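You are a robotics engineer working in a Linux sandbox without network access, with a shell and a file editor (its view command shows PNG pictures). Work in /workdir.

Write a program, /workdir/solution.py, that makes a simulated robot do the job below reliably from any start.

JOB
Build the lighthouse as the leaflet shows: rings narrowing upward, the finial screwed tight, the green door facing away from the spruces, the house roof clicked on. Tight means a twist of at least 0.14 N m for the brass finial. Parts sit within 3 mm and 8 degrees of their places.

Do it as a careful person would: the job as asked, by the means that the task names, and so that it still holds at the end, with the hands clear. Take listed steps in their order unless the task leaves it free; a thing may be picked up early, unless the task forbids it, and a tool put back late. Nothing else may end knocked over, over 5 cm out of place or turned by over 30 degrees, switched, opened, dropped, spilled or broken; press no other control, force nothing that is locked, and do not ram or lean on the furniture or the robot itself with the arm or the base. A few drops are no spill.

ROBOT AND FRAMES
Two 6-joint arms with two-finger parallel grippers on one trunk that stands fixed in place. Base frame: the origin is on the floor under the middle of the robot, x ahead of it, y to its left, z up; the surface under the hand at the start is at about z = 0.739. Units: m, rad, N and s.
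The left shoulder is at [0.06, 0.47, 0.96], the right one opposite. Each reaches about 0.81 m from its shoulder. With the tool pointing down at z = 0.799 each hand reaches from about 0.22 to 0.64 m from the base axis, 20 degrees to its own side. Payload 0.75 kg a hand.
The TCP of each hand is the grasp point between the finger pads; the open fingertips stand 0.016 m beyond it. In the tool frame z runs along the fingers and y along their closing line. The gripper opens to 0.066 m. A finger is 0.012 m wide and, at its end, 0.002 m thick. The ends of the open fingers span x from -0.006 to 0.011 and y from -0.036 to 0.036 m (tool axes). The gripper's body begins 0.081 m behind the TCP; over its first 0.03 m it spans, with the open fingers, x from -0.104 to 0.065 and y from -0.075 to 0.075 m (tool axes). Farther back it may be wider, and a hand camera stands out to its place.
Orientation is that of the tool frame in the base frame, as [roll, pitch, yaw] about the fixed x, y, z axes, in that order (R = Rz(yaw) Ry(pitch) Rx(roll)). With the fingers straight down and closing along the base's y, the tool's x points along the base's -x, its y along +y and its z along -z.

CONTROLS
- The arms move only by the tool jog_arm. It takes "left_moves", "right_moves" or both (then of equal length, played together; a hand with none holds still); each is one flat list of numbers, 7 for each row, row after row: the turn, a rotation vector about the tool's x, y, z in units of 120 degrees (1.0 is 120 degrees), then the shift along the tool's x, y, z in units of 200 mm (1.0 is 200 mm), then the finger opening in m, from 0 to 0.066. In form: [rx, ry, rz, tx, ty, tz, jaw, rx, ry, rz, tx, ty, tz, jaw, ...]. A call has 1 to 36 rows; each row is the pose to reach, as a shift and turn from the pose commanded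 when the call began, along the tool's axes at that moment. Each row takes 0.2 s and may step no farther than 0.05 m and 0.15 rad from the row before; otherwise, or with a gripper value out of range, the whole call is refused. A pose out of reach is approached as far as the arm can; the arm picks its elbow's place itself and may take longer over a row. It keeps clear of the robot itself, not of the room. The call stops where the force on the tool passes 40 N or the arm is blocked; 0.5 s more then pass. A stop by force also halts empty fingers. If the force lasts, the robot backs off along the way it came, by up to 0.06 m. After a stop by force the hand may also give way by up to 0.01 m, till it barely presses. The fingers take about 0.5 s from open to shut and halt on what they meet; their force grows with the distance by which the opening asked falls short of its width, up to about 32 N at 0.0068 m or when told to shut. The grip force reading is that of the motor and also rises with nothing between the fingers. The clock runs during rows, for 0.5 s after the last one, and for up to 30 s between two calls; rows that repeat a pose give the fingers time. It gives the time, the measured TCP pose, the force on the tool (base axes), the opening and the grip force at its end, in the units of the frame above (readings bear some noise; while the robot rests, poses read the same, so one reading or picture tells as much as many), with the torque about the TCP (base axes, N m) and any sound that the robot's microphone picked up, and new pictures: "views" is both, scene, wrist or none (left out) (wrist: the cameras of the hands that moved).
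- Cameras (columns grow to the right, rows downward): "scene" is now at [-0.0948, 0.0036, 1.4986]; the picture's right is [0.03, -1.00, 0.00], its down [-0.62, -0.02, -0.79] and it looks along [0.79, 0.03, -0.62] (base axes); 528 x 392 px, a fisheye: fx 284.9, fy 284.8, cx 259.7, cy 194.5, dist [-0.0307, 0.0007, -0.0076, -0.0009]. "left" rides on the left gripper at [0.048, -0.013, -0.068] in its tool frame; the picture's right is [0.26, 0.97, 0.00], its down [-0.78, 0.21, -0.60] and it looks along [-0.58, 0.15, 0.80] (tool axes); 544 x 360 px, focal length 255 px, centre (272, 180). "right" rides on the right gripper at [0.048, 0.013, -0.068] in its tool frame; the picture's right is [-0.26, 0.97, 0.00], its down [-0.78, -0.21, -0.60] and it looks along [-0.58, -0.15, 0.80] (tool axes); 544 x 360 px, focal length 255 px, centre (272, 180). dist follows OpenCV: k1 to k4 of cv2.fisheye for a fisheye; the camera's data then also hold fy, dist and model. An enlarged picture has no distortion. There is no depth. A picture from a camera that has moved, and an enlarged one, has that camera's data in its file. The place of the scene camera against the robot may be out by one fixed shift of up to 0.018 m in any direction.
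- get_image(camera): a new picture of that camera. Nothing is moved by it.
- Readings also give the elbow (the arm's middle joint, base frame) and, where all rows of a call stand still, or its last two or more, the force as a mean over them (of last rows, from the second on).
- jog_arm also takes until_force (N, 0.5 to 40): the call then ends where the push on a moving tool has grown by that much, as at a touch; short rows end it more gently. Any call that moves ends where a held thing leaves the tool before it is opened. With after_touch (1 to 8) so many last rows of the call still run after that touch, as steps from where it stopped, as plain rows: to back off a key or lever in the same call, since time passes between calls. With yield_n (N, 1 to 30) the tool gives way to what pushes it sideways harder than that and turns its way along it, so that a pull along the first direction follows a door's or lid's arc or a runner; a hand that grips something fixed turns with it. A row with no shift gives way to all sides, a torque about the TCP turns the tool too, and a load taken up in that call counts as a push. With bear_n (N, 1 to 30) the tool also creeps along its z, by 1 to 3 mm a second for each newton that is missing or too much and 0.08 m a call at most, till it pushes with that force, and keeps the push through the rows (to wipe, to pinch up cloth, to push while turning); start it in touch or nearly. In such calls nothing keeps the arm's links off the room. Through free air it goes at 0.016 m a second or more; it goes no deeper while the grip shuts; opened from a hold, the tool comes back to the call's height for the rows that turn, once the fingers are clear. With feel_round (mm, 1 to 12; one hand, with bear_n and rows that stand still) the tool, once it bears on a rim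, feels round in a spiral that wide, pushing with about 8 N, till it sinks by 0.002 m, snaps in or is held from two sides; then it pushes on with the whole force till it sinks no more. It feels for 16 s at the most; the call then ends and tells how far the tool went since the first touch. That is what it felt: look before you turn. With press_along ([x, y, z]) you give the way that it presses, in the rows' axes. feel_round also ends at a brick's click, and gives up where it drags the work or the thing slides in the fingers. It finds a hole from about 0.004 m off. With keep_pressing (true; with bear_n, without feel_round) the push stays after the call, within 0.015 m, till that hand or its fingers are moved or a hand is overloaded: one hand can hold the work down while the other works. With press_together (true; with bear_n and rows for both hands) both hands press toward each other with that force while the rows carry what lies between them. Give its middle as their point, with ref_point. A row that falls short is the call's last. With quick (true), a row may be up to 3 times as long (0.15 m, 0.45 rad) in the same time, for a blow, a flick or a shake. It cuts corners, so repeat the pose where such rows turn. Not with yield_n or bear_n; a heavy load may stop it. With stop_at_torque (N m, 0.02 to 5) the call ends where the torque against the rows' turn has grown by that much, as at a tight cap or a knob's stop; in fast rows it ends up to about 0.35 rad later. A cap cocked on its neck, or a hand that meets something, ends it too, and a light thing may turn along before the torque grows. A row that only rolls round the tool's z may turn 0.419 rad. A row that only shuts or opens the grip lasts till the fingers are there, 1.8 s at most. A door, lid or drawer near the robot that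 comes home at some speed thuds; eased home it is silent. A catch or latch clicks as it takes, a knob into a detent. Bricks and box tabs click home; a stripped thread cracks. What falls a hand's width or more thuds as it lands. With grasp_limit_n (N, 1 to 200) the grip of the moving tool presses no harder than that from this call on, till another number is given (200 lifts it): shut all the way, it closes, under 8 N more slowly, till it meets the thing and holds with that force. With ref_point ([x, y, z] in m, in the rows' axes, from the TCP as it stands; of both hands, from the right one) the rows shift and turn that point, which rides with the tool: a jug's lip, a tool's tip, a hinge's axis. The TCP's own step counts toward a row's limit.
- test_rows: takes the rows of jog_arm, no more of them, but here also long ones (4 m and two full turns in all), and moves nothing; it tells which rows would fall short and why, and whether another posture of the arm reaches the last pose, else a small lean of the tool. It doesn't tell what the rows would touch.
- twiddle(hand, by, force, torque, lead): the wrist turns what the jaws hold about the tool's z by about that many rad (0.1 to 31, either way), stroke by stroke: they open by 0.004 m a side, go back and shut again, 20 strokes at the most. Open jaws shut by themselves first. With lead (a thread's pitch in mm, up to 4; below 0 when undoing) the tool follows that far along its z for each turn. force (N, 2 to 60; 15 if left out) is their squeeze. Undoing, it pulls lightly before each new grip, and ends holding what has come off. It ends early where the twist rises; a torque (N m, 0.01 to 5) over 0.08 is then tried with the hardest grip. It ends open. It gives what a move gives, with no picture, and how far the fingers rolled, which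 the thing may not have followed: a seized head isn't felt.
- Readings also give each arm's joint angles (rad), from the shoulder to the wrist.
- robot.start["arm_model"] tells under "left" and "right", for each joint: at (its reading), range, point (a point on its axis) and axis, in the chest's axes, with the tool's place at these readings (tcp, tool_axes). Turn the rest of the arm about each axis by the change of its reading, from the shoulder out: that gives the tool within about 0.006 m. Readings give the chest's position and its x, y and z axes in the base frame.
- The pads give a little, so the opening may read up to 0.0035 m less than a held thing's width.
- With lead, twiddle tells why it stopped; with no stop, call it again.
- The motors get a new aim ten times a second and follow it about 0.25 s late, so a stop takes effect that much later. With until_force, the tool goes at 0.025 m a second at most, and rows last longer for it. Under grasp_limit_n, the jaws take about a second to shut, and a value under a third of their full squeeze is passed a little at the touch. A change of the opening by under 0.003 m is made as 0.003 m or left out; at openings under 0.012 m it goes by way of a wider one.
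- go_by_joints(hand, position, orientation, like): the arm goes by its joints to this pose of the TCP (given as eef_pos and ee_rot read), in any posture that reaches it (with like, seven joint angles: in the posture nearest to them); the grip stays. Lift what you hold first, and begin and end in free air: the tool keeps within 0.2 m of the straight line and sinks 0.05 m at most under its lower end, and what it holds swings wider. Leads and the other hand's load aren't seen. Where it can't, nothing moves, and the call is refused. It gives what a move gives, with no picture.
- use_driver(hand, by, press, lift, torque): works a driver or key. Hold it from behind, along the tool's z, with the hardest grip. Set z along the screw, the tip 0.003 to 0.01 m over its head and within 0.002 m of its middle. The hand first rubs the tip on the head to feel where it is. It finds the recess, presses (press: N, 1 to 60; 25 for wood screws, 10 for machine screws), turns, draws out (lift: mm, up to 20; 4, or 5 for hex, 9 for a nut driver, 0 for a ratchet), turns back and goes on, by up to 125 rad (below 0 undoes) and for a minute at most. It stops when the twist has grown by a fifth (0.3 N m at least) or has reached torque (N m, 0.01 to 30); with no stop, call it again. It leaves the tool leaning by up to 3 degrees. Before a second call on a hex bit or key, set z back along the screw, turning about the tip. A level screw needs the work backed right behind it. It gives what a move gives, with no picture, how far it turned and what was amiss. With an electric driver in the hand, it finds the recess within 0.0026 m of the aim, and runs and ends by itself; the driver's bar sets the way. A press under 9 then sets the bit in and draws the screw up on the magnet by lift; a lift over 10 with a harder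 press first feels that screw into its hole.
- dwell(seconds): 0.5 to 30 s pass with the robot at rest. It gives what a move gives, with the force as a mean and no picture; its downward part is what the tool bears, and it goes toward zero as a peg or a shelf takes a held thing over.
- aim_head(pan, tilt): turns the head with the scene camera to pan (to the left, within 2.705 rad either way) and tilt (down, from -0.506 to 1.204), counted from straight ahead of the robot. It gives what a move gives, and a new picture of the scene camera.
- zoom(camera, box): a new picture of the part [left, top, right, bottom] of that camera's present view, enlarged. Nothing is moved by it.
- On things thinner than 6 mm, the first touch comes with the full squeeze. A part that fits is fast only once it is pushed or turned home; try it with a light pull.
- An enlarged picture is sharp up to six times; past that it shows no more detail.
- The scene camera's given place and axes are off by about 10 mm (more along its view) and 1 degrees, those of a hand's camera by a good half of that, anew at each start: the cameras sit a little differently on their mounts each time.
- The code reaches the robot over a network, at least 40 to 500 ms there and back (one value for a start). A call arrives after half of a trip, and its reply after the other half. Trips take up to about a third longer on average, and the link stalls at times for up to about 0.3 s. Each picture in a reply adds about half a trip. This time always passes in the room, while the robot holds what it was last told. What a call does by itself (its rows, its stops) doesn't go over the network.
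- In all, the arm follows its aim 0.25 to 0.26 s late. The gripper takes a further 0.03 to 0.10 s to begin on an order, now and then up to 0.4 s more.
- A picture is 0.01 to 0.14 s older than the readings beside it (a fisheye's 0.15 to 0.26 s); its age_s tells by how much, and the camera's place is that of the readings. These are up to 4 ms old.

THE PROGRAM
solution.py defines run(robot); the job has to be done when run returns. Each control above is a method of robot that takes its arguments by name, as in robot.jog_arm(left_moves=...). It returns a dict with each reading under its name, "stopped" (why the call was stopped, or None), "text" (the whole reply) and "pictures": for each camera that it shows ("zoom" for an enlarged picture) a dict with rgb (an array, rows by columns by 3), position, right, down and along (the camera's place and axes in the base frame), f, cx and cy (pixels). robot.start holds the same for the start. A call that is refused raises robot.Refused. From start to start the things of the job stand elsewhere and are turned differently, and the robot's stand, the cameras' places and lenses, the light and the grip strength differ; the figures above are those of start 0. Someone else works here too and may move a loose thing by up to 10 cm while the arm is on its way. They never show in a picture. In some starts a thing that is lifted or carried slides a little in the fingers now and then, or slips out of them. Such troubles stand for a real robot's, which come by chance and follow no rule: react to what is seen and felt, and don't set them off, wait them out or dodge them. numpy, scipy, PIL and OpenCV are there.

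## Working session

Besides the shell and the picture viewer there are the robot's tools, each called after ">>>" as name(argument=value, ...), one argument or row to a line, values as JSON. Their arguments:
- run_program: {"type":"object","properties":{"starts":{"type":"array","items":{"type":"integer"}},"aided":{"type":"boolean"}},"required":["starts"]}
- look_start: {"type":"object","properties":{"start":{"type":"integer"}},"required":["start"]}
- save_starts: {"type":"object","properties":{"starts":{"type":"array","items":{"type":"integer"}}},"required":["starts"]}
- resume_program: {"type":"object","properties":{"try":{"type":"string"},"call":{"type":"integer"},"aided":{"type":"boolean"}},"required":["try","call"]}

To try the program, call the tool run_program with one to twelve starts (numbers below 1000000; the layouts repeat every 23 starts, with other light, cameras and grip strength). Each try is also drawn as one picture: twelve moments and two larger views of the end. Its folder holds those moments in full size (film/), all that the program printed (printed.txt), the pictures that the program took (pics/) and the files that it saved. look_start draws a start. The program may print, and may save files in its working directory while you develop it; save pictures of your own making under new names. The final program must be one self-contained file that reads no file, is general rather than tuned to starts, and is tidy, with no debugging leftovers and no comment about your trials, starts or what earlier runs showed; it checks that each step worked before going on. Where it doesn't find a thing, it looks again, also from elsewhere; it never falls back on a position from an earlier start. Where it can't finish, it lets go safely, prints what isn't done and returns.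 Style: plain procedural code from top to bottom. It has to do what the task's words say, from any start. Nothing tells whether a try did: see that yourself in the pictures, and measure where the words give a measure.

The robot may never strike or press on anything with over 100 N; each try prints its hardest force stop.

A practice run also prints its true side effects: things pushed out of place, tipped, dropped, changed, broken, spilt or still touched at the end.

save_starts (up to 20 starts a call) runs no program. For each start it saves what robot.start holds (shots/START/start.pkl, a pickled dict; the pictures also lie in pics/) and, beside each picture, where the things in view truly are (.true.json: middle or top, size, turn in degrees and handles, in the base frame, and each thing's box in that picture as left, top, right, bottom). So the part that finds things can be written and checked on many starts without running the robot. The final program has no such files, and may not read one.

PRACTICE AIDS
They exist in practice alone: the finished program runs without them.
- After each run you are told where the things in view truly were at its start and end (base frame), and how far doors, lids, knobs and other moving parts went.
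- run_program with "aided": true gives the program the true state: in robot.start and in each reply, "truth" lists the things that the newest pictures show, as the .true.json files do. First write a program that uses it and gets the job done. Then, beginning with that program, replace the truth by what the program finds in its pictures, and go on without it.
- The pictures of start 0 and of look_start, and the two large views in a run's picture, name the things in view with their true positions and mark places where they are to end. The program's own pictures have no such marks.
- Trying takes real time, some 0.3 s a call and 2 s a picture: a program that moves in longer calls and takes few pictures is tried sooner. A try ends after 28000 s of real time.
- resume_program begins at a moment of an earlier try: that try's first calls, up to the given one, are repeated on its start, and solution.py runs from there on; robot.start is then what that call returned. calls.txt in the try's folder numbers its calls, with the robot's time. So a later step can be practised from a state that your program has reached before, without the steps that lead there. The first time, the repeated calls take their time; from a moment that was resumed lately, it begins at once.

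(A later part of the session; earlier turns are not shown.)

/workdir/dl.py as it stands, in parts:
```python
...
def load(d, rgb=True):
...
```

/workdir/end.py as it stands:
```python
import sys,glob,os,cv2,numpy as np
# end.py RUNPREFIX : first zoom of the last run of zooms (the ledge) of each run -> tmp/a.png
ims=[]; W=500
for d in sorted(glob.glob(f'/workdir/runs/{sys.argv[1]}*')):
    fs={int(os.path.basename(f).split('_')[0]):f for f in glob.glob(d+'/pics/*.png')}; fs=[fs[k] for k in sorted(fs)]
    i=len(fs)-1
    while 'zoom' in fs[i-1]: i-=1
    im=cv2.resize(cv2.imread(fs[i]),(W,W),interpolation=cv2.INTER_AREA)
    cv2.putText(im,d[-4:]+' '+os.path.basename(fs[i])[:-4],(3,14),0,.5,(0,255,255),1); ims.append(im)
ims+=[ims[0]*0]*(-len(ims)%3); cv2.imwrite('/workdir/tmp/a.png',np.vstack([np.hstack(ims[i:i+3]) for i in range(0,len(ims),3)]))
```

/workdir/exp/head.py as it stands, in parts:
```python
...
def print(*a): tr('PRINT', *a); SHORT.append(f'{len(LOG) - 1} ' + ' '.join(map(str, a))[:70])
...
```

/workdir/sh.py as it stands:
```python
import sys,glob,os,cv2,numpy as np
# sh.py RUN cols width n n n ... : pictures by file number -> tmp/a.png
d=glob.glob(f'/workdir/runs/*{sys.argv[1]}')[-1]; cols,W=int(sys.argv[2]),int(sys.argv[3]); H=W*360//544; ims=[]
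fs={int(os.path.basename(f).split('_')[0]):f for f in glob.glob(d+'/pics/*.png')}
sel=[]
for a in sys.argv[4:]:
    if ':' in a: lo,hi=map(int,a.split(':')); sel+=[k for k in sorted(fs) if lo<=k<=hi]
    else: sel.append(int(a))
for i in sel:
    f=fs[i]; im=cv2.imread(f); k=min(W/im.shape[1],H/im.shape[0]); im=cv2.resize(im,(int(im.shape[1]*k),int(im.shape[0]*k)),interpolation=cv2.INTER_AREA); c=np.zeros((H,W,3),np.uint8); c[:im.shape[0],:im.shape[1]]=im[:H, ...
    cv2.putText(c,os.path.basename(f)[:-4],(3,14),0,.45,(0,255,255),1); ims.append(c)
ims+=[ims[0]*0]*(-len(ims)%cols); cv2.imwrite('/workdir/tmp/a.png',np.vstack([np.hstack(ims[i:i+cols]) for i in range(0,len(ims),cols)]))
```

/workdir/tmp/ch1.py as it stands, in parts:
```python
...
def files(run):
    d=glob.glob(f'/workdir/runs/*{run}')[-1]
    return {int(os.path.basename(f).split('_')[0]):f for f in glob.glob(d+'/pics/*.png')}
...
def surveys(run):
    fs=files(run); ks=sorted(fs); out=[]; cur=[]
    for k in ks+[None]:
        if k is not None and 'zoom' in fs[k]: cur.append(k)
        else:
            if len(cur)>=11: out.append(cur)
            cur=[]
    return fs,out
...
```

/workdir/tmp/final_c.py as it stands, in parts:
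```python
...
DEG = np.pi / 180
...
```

View /workdir/tmp/a.png

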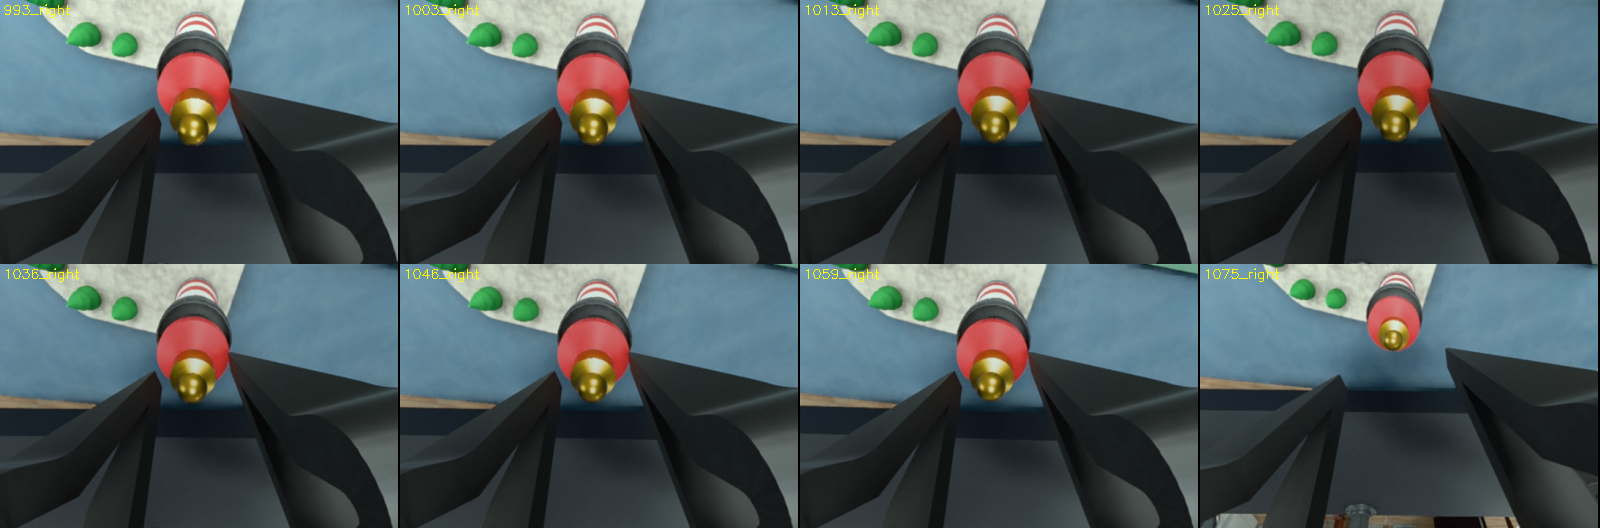

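>>> run_program(
  starts=[1004,1036,1037,1041,1043,1044],
)

```text
start 1004: the program ran to its end; ended at 2494 s after 1072 calls; force stops 0; side effects: none; picture: runs/055_start1004/film.png
truly, at the start (base frame, m): granite ledge middle [0.477, -0.007, 0.855], turned -9.0 degrees; tower plinth middle [0.411, 0.172, 0.769], turned 1.0 degrees; large red ring middle [0.527, 0.273, 0.773], turned -89.0 degrees; large white ring middle [0.396, 0.415, 0.764], turned -154.0 degrees; medium red ring middle [0.636, 0.17, 0.773], turned -111.0 degrees; medium white ring middle [0.436, 0.312, 0.773], turned 128.0 degrees; small red ring middle [0.623, 0.358, 0.773], turned 112.0 degrees; small white ring middle [0.503, 0.18, 0.773], turned 168.0 degrees; railed gallery middle [0.518, 0.343, 0.772], turned 115.0 degrees; amber lens middle [0.363, -0.339, 0.757], turned 107.0 degrees; lantern window middle [0.419, -0.241, 0.776], turned -112.0 degrees; lantern dome middle [0.611, 0.275, 0.772], turned -89.0 degrees; keeper house middle [0.58, -0.168, 0.772], turned 113.0 degrees; brick chimney middle [0.361, -0.411, 0.762], turned 41.0 degrees; oil shed middle [0.473, -0.481, 0.76], turned 89.0 degrees; toy spruce middle [0.656, -0.18, 0.781], turned 106.0 degrees
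truly, at the end (base frame, m): granite ledge middle [0.396, -0.023, 0.855], turned 13.0 degrees; tower plinth middle [0.315, -0.011, 0.772], turned -121.0 degrees; large red ring middle [0.316, -0.012, 0.788], turned 88.0 degrees; large white ring middle [0.316, -0.011, 0.808], turned -23.0 degrees; medium red ring middle [0.316, -0.011, 0.828], turned -41.0 degrees; medium white ring middle [0.315, -0.011, 0.849], turned 46.0 degrees; small red ring middle [0.315, -0.011, 0.869], turned 51.0 degrees; small white ring middle [0.316, -0.011, 0.889], turned 161.0 degrees; railed gallery middle [0.316, -0.011, 0.908], turned 51.0 degrees; amber lens middle [0.315, -0.011, 0.919], turned -94.0 degrees; lantern window middle [0.314, -0.011, 0.921], turned -97.0 degrees; lantern dome middle [0.315, -0.011, 0.944], turned -124.0 degrees; keeper house middle [0.412, -0.045, 0.779], turned 13.0 degrees; brick chimney middle [0.412, -0.044, 0.82], turned 13.0 degrees; oil shed middle [0.487, -0.039, 0.78], turned -167.0 degrees; toy spruce middle [0.439, 0.044, 0.791], turned 118.0 degrees
medium red ring: a pose was out of reach
The lighthouse is built.

start 1036: the program ran to its end; ended at 2148 s after 1125 calls; force stops 0; side effects: none; picture: runs/055_start1036/film.png
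truly, at the start (base frame, m): granite ledge middle [0.47, -0.033, 0.844], turned -170.0 degrees; tower plinth middle [0.463, 0.292, 0.759], turned 22.0 degrees; large red ring middle [0.561, 0.297, 0.763], turned 175.0 degrees; large white ring middle [0.4, 0.394, 0.763], turned 41.0 degrees; medium red ring middle [0.613, 0.159, 0.755], turned 167.0 degrees; medium white ring middle [0.379, 0.287, 0.756], turned -101.0 degrees; small red ring middle [0.567, 0.428, 0.755], turned 16.0 degrees; small white ring middle [0.501, 0.182, 0.763], turned -150.0 degrees; railed gallery middle [0.51, 0.372, 0.763], turned -87.0 degrees; amber lens middle [0.368, -0.304, 0.747], turned 19.0 degrees; lantern window middle [0.376, -0.356, 0.749], turned -31.0 degrees; lantern dome middle [0.632, 0.264, 0.763], turned -148.0 degrees; keeper house middle [0.556, -0.192, 0.77], turned -79.0 degrees; brick chimney middle [0.399, -0.404, 0.752], turned -21.0 degrees; oil shed middle [0.678, -0.26, 0.754], turned -21.0 degrees; toy spruce middle [0.63, -0.159, 0.771], turned -32.0 degrees
truly, at the end (base frame, m): granite ledge middle [0.384, 0.032, 0.844], turned -127.0 degrees; tower plinth middle [0.453, 0.073, 0.763], turned 38.0 degrees; large red ring middle [0.452, 0.074, 0.778], turned 33.0 degrees; large white ring middle [0.453, 0.074, 0.798], turned -81.0 degrees; medium red ring middle [0.452, 0.074, 0.818], turned 135.0 degrees; medium white ring middle [0.453, 0.074, 0.838], turned 98.0 degrees; small red ring middle [0.453, 0.074, 0.858], turned 72.0 degrees; railed gallery middle [0.453, 0.074, 0.897], turned -82.0 degrees; lantern window middle [0.452, 0.074, 0.91], turned 98.0 degrees; lantern dome middle [0.453, 0.074, 0.933], turned -160.0 degrees; keeper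 house middle [0.358, 0.039, 0.769], turned -127.0 degrees; oil shed middle [0.305, -0.011, 0.77], turned 52.0 degrees; toy spruce middle [0.422, -0.011, 0.781], turned -42.0 degrees; toy spruce middle [0.393, -0.045, 0.781], turned -55.0 degrees; toy spruce middle [0.344, -0.056, 0.781], turned -35.0 degrees; fog bell middle [0.377, 0.112, 0.774], turned -158.0 degrees
small red ring: it is not where it was
The lighthouse is built.

start 1037: the program ran to its end; ended at 2274 s after 1102 calls; force stops 0; side effects: none; picture: runs/055_start1037/film.png
truly, at the start (base frame, m): granite ledge middle [0.486, 0.019, 0.855], turned -69.0 degrees; tower plinth middle [0.452, 0.216, 0.768], turned -95.0 degrees; large red ring middle [0.546, 0.29, 0.772], turned -95.0 degrees; large white ring middle [0.468, 0.38, 0.772], turned -95.0 degrees; medium red ring middle [0.597, 0.22, 0.772], turned 169.0 degrees; medium white ring middle [0.46, 0.298, 0.772], turned -95.0 degrees; small red ring middle [0.649, 0.374, 0.772], turned -110.0 degrees; small white ring middle [0.538, 0.208, 0.772], turned -95.0 degrees; railed gallery middle [0.382, 0.33, 0.754], turned -23.0 degrees; amber lens middle [0.295, -0.302, 0.756], turned 52.0 degrees; lantern window middle [0.401, -0.337, 0.776], turned -104.0 degrees; lantern dome middle [0.667, 0.279, 0.772], turned -81.0 degrees; keeper house middle [0.469, -0.234, 0.78], turned 59.0 degrees; brick chimney middle [0.316, -0.353, 0.75], turned 79.0 degrees; oil shed middle [0.46, -0.474, 0.759], turned 153.0 degrees; toy spruce middle [0.609, -0.181, 0.781], turned 8.0 degrees
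truly, at the end (base frame, m): granite ledge middle [0.413, 0.028, 0.855], turned -30.0 degrees; tower plinth middle [0.361, 0.093, 0.772], turned -118.0 degrees; large red ring middle [0.362, 0.093, 0.788], turned -140.0 degrees; large white ring middle [0.362, 0.093, 0.808], turned -110.0 degrees; medium red ring middle [0.361, 0.093, 0.829], turned 91.0 degrees; medium white ring middle [0.362, 0.093, 0.849], turned -155.0 degrees; small red ring middle [0.361, 0.094, 0.87], turned -158.0 degrees; railed gallery middle [0.362, 0.093, 0.91], turned -42.0 degrees; lantern dome middle [0.361, 0.094, 0.946], turned -118.0 degrees; keeper house middle [0.41, 0.0, 0.779], turned -30.0 degrees; oil shed middle [0.468, -0.046, 0.779], turned -30.0 degrees; toy spruce middle [0.451, 0.073, 0.79], turned 24.0 degrees; toy spruce middle [0.509, 0.0, 0.79], turned -179.0 degrees; toy spruce middle [0.491, 0.048, 0.79], turned 171.0 degrees; fog bell middle [0.332, 0.011, 0.784], turned -69.0 degrees; brass finial middle [0.362, 0.093, 0.968], turned -10.0 degrees
medium red ring: it is not where it was
The lighthouse is built.

start 1041: the program ran to its end; ended at 1871 s after 966 calls; force stops 0; side effects: none; picture: runs/055_start1041/film.png
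truly, at the start (base frame, m): granite ledge middle [0.503, -0.016, 0.86], turned 93.0 degrees; tower plinth middle [0.444, 0.196, 0.772], turned -89.0 degrees; large red ring middle [0.529, 0.28, 0.777], turned -89.0 degrees; large white ring middle [0.388, 0.424, 0.759], turned 5.0 degrees; medium red ring middle [0.638, 0.147, 0.77], turned -105.0 degrees; medium white ring middle [0.39, 0.278, 0.771], turned 116.0 degrees; small red ring middle [0.68, 0.36, 0.768], turned 98.0 degrees; small white ring middle [0.531, 0.198, 0.777], turned -89.0 degrees; railed gallery middle [0.527, 0.363, 0.776], turned -89.0 degrees; amber lens middle [0.381, -0.287, 0.76], turned -15.0 degrees; lantern window middle [0.386, -0.357, 0.762], turned 173.0 degrees; lantern dome middle [0.649, 0.291, 0.776], turned -151.0 degrees; keeper house middle [0.482, -0.287, 0.784], turned 42.0 degrees; brick chimney middle [0.452, -0.355, 0.783], turned -143.0 degrees; oil shed middle [0.621, -0.4, 0.784], turned 103.0 degrees; toy spruce middle [0.506, -0.173, 0.769], turned 155.0 degrees
truly, at the end (base frame, m): granite ledge middle [0.398, -0.011, 0.86], turned 41.0 degrees; tower plinth middle [0.319, -0.038, 0.776], turned 116.0 degrees; large red ring middle [0.319, -0.039, 0.792], turned -106.0 degrees; large white ring middle [0.319, -0.038, 0.813], turned 1.0 degrees; medium red ring middle [0.32, -0.038, 0.833], turned -49.0 degrees; medium white ring middle [0.319, -0.038, 0.854], turned -69.0 degrees; small red ring middle [0.32, -0.039, 0.875], turned -29.0 degrees; small white ring middle [0.32, -0.038, 0.895], turned -120.0 degrees; railed gallery middle [0.319, -0.039, 0.915], turned -124.0 degrees; amber lens middle [0.32, -0.038, 0.926], turned 24.0 degrees; lantern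 window middle [0.318, -0.038, 0.928], turned -151.0 degrees; lantern dome middle [0.319, -0.038, 0.952], turned 170.0 degrees; keeper house middle [0.424, -0.024, 0.783], turned 41.0 degrees; brick chimney middle [0.425, -0.024, 0.825], turned -139.0 degrees; oil shed middle [0.488, 0.016, 0.783], turned -139.0 degrees; toy spruce middle [0.457, 0.07, 0.795], turned -77.0 degrees
medium white ring: a pose was out of reach
The lighthouse is built.

start 1043: the program ran to its end; ended at 2250 s after 1060 calls; force stops 0; side effects: none; picture: runs/055_start1043/film.png
truly, at the start (base frame, m): granite ledge middle [0.5, -0.133, 0.848], turned -97.0 degrees; tower plinth middle [0.439, 0.104, 0.765], turned -94.0 degrees; large red ring middle [0.518, 0.142, 0.769], turned -153.0 degrees; large white ring middle [0.449, 0.31, 0.763], turned 142.0 degrees; medium red ring middle [0.59, 0.041, 0.762], turned -110.0 degrees; medium white ring middle [0.379, 0.211, 0.752], turned -54.0 degrees; small red ring middle [0.618, 0.308, 0.761], turned -5.0 degrees; small white ring middle [0.413, 0.044, 0.752], turned -83.0 degrees; railed gallery middle [0.531, 0.253, 0.768], turned -94.0 degrees; amber lens middle [0.343, -0.315, 0.754], turned -11.0 degrees; lantern window middle [0.304, -0.461, 0.755], turned -111.0 degrees; lantern dome middle [0.619, 0.209, 0.768], turned -126.0 degrees; keeper house middle [0.471, -0.305, 0.776], turned 33.0 degrees; brick chimney middle [0.349, -0.408, 0.758], turned 116.0 degrees; oil shed middle [0.433, -0.57, 0.756], turned 168.0 degrees; toy spruce middle [0.611, -0.283, 0.777], turned -154.0 degrees
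truly, at the end (base frame, m): granite ledge middle [0.415, -0.144, 0.848], turned -51.0 degrees; large red ring middle [0.391, -0.069, 0.784], turned 172.0 degrees; large white ring middle [0.391, -0.069, 0.803], turned -6.0 degrees; medium red ring middle [0.391, -0.069, 0.822], turned -141.0 degrees; medium white ring middle [0.392, -0.069, 0.842], turned -128.0 degrees; small red ring middle [0.392, -0.069, 0.861], turned -139.0 degrees; small white ring middle [0.391, -0.069, 0.881], turned -39.0 degrees; railed gallery middle [0.391, -0.069, 0.9], turned -160.0 degrees; amber lens middle [0.391, -0.068, 0.91], turned 5.0 degrees; lantern window middle [0.39, -0.069, 0.912], turned -175.0 degrees; lantern dome middle [0.391, -0.069, 0.934], turned -178.0 degrees; keeper house middle [0.403, -0.168, 0.775], turned -51.0 degrees; brick chimney middle [0.403, -0.167, 0.815], turned -141.0 degrees; oil shed middle [0.439, -0.229, 0.775], turned 129.0 degrees; toy spruce middle [0.464, -0.117, 0.786], turned -139.0 degrees; toy spruce middle [0.49, -0.153, 0.786], turned -16.0 degrees
The lighthouse is built.

start 1044: the program ran to its end; ended at 2745 s after 1113 calls; force stops 0; side effects: none; picture: runs/055_start1044/film.png
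truly, at the start (base frame, m): granite ledge middle [0.526, -0.009, 0.849], turned -84.0 degrees; tower plinth middle [0.417, 0.185, 0.761], turned -28.0 degrees; large red ring middle [0.533, 0.289, 0.766], turned -5.0 degrees; large white ring middle [0.429, 0.427, 0.748], turned -108.0 degrees; medium red ring middle [0.623, 0.189, 0.766], turned 125.0 degrees; medium white ring middle [0.413, 0.262, 0.766], turned -78.0 degrees; small red ring middle [0.599, 0.394, 0.766], turned -91.0 degrees; small white ring middle [0.547, 0.219, 0.766], turned -11.0 degrees; railed gallery middle [0.516, 0.369, 0.765], turned -84.0 degrees; amber lens middle [0.396, -0.35, 0.75], turned 8.0 degrees; lantern window middle [0.417, -0.277, 0.752], turned -74.0 degrees; lantern dome middle [0.611, 0.296, 0.765], turned -84.0 degrees; keeper house middle [0.58, -0.148, 0.757], turned -176.0 degrees; brick chimney middle [0.481, -0.32, 0.772], turned -178.0 degrees; oil shed middle [0.517, -0.472, 0.753], turned 100.0 degrees; toy spruce middle [0.726, -0.208, 0.755], turned -26.0 degrees
truly, at the end (base frame, m): granite ledge middle [0.438, 0.009, 0.849], turned -34.0 degrees; tower plinth middle [0.39, 0.078, 0.765], turned -50.0 degrees; large red ring middle [0.39, 0.078, 0.781], turned -34.0 degrees; large white ring middle [0.39, 0.078, 0.802], turned 20.0 degrees; medium red ring middle [0.39, 0.077, 0.823], turned -30.0 degrees; medium white ring middle [0.391, 0.078, 0.843], turned 26.0 degrees; small red ring middle [0.39, 0.077, 0.864], turned -92.0 degrees; railed gallery middle [0.39, 0.078, 0.904], turned -99.0 degrees; lantern window middle [0.39, 0.077, 0.917], turned 56.0 degrees; lantern dome middle [0.39, 0.077, 0.94], turned -121.0 degrees; keeper house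 middle [0.432, -0.018, 0.772], turned -34.0 degrees; oil shed middle [0.488, -0.069, 0.773], turned 146.0 degrees; toy spruce middle [0.531, -0.025, 0.784], turned -118.0 degrees; toy spruce middle [0.478, 0.052, 0.784], turned -44.0 degrees; toy spruce middle [0.517, 0.024, 0.784], turned 164.0 degrees; fog bell middle [0.356, -0.003, 0.777], turned -30.0 degrees
small red ring: it is not where it was
The lighthouse is built.
```

```bash
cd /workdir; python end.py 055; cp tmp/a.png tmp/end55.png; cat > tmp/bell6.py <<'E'
from ch1 import *
fs=files('054_start1006'); c,s=np.cos(78*DEG),np.sin(78*DEG); b=np.array([.391,-.034,.78])+np.array([c*-.06-s*-.054,s*-.06+c*-.054,0]); out=[]
for k in sorted(fs):
    if 'zoom' in fs[k] or 'scene' in fs[k]: continue
    j=json.load(open(fs[k][:-4]+'.json')); d=b-j['position']; z=d@j['along']; u=j['cx']+j['f']*(d@j['right'])/z; v=j['cy']+j['f']*(d@j['down'])/z
    if z>0 and 30<u<514 and 15<v<130: out.append(k)
print(*out[-4:])
E
python sh.py 054_start1006 4 400 $(cd tmp; python bell6.py); grep -n "def take" -A42 src/70_handle.py | cut -d- -f2- | cut -c1-150
```

```text
46:def take(w, part):
    """Picks a part up in the way that suits its next station; returns the arm and that station."""
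    for looks in range(3):
        chain = plan(w, part)[1]
        if not chain:
            part.T, part.blocked = None, part.blocked + 1
            raise Mishap('no grasp leads to its place')
        choice, start, stop = chain[0]
        hand, k, T = leg_of(part, start, choice)
        arm, before = w.arms[hand], joints_for(hand, shifted(T, -0.05 * T[:3, 2]))
        looked = looks == 2 or looks and np.abs(before - arm.q).max() < 0.3
        park(w, other_arm(w, arm))
        room = obstacles(w, part)
        cramped = clearance(w, room, hand, before[None], WIDE)[0] < 4 * MM
        arm.jaw = opening(w, room, hand, T, part.openings[k]) if looked or cramped else WIDE
        travel(w, arm, before)
        if looked:
            break
        inspect(w, arm, part)
    reach_in(w, arm, T)
    part.T, part.seen, arm.release = None, [], part.openings[k]
    part.fast, w.clicked = part.name not in FASTENED, False
    grip(w, arm, 0.0)
    if abs(arm.gap + 1.5 * MM - part.widths[k]) > 5 * MM:
        raise Mishap('the grasp missed')
    hold(arm, part, inv(part.grasps[k]))
    onward(w, arm, [0.015 * Z], 0.003)
    onward(w, arm, [(start.rise - 0.015) * Z], 0.008)
    return arm, stop


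def reach_in(w, arm, T):
    """Moves the open fingers, ever more slowly, along their length to T."""
    for back, step in ((0.025, 0.008), (0.012, 0.005), (0.005, 0.003), (0, 0.003), (0, 0.003), (0, 0.003)):
        if norm((arm.tcp - T)[:3, 3]) > 2 * MM:
            move(w, arm, shifted(T, -back * T[:3, 2]), step)


def hold(arm, part, H):
    arm.held, arm.load = H, np.pad(apply(H, part.shell[::8]), ((0, 0), (0, 1)))


def let_go(w, arm, least):
```

View /workdir/tmp/end55.png

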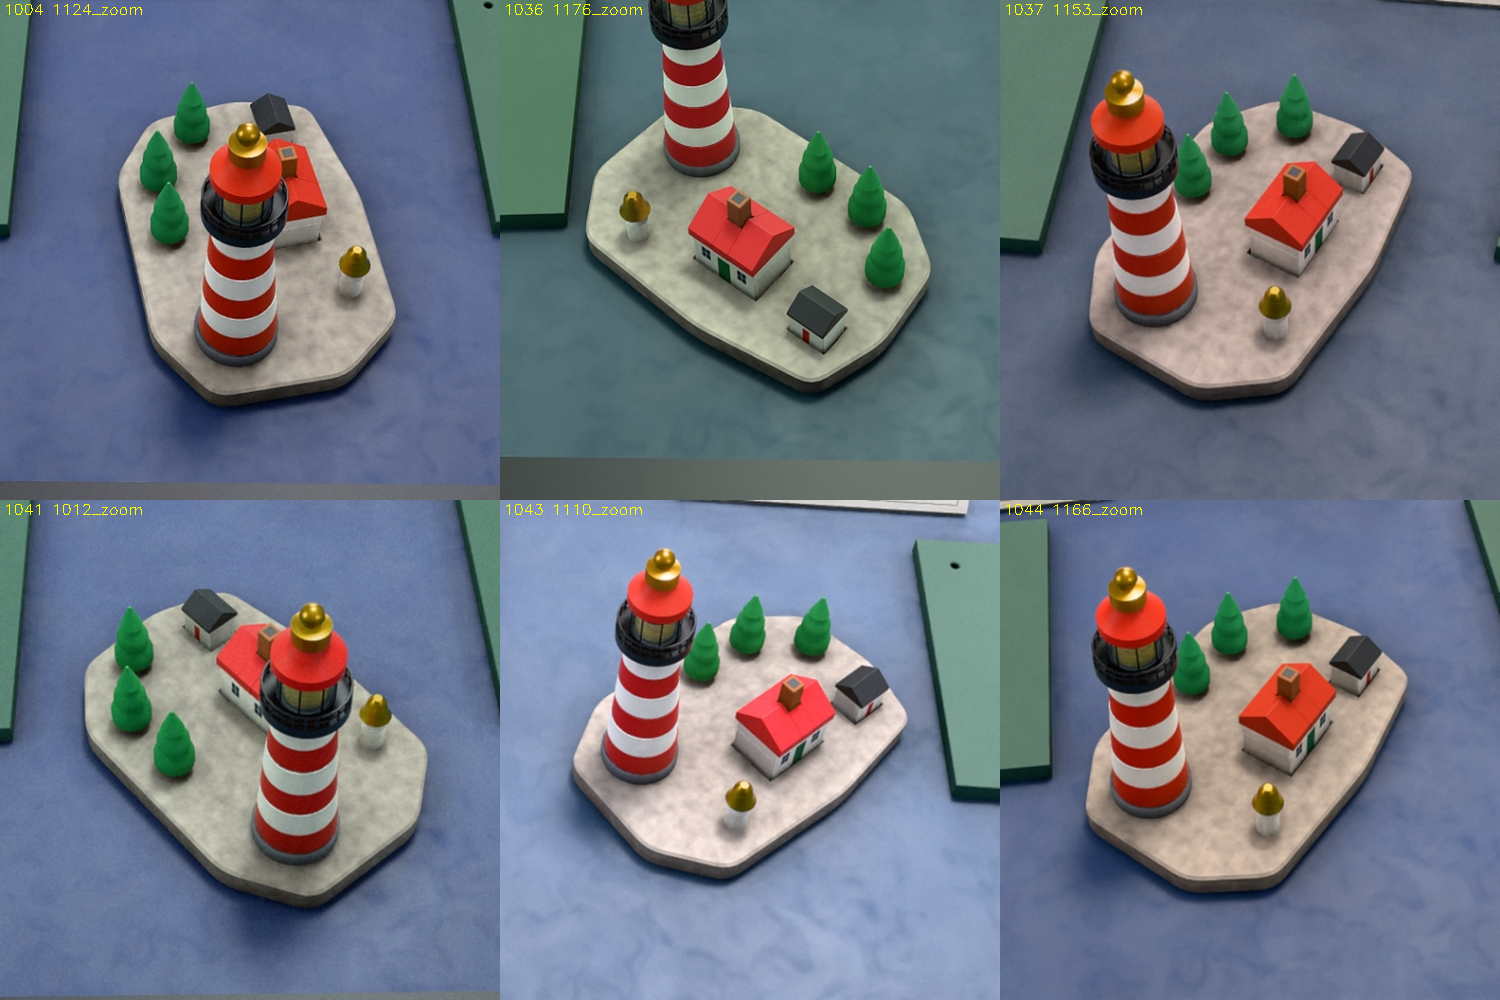

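View /workdir/tmp/a.png

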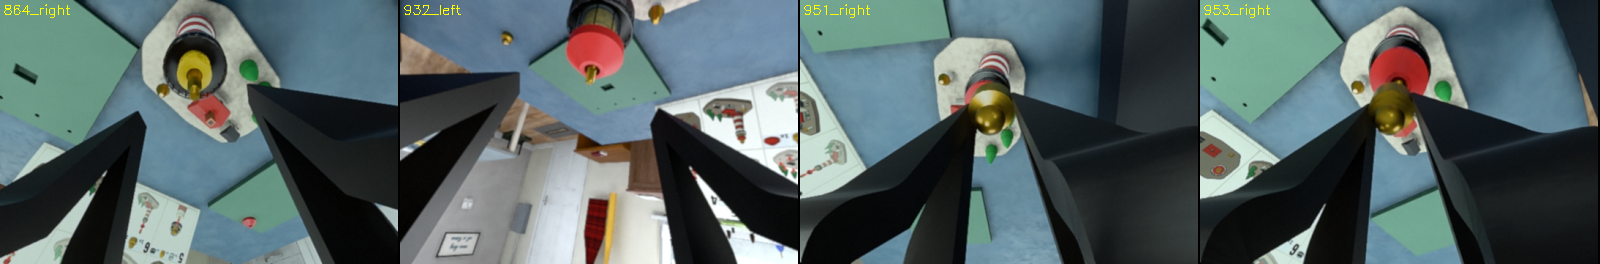

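```bash
cd /workdir && python sh.py 055_start1036 3 500 $(ls runs/055_start1036/pics | grep png | grep -v zoom | sort -n | tail -2 | cut -d_ -f1) 1177; cp tmp/a.png tmp/b.png; cd tmp; python - <<'E' > o.txt
from ch1 import *
fs,out=surveys('054_start1010'); a=out[-2][0]; print(*[k for k in sorted(fs) if k<=a+1][-6:])
E
cd ..; python sh.py 054_start1010 3 500 $(cat tmp/o.txt); python -c "
import cv2,numpy as np; cv2.imwrite('tmp/a.png',np.vstack([cv2.imread('tmp/b.png'),cv2.imread('tmp/a.png')]))"; cmp solution.py tmp/final_c.py && cmp solution.py runs/055_start1044/solution.py && echo unchanged; head -22 solution.py; grep -n -i -E "open\(|imwrite|\.save\(|pickle|truth|trial|layout|debug" solution.py
```

```text
unchanged
"""Builds the model lighthouse in the order of its leaflet.

The head surveys the table, and both arms are calibrated against the ledge. Things are found by fitting models of the kit to the
pictures. If the ledge stands too far off, it is slid nearer. Each part is then grasped, turned over by way of the table if need be,
felt into its place and checked with two cameras. The roof is pressed until it clicks, and the finial is turned until it is tight.
"""
import itertools
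from types import SimpleNamespace

import cv2
import numpy as np
from scipy.spatial import ConvexHull, cKDTree
from scipy.spatial.transform import Rotation
from scipy.stats import siegelslopes

# ---------------------------------------------------------------- poses

X, Y, Z = np.eye(3)
MM = 1e-3
DEG = np.pi / 180
norm = np.linalg.norm
inv = np.linalg.inv
```

View /workdir/tmp/a.png

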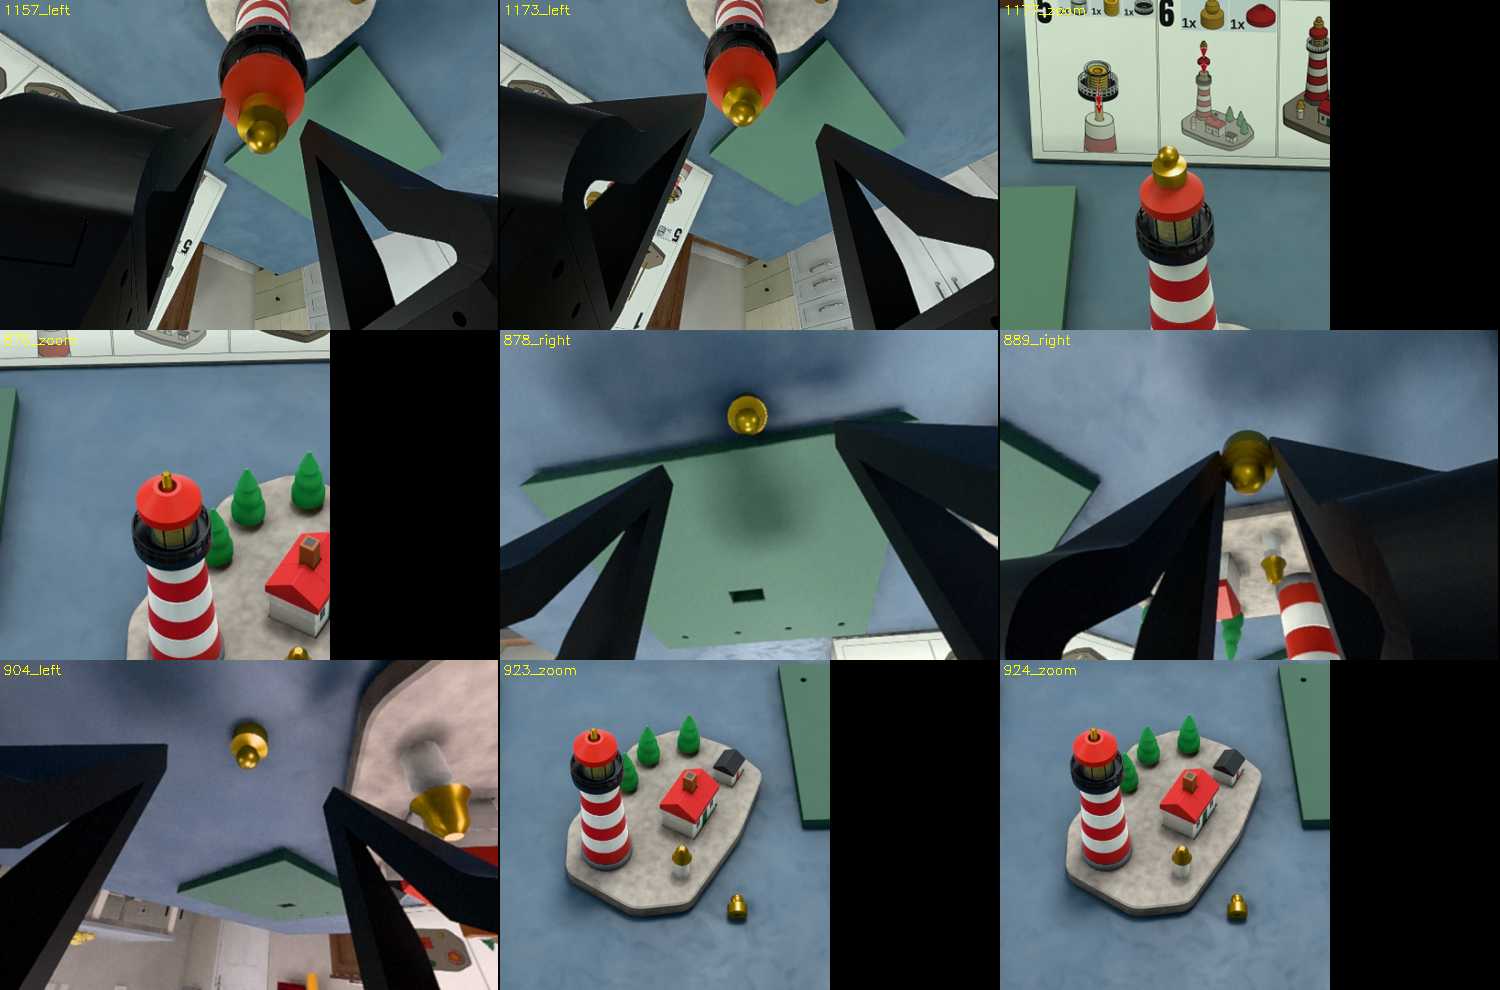

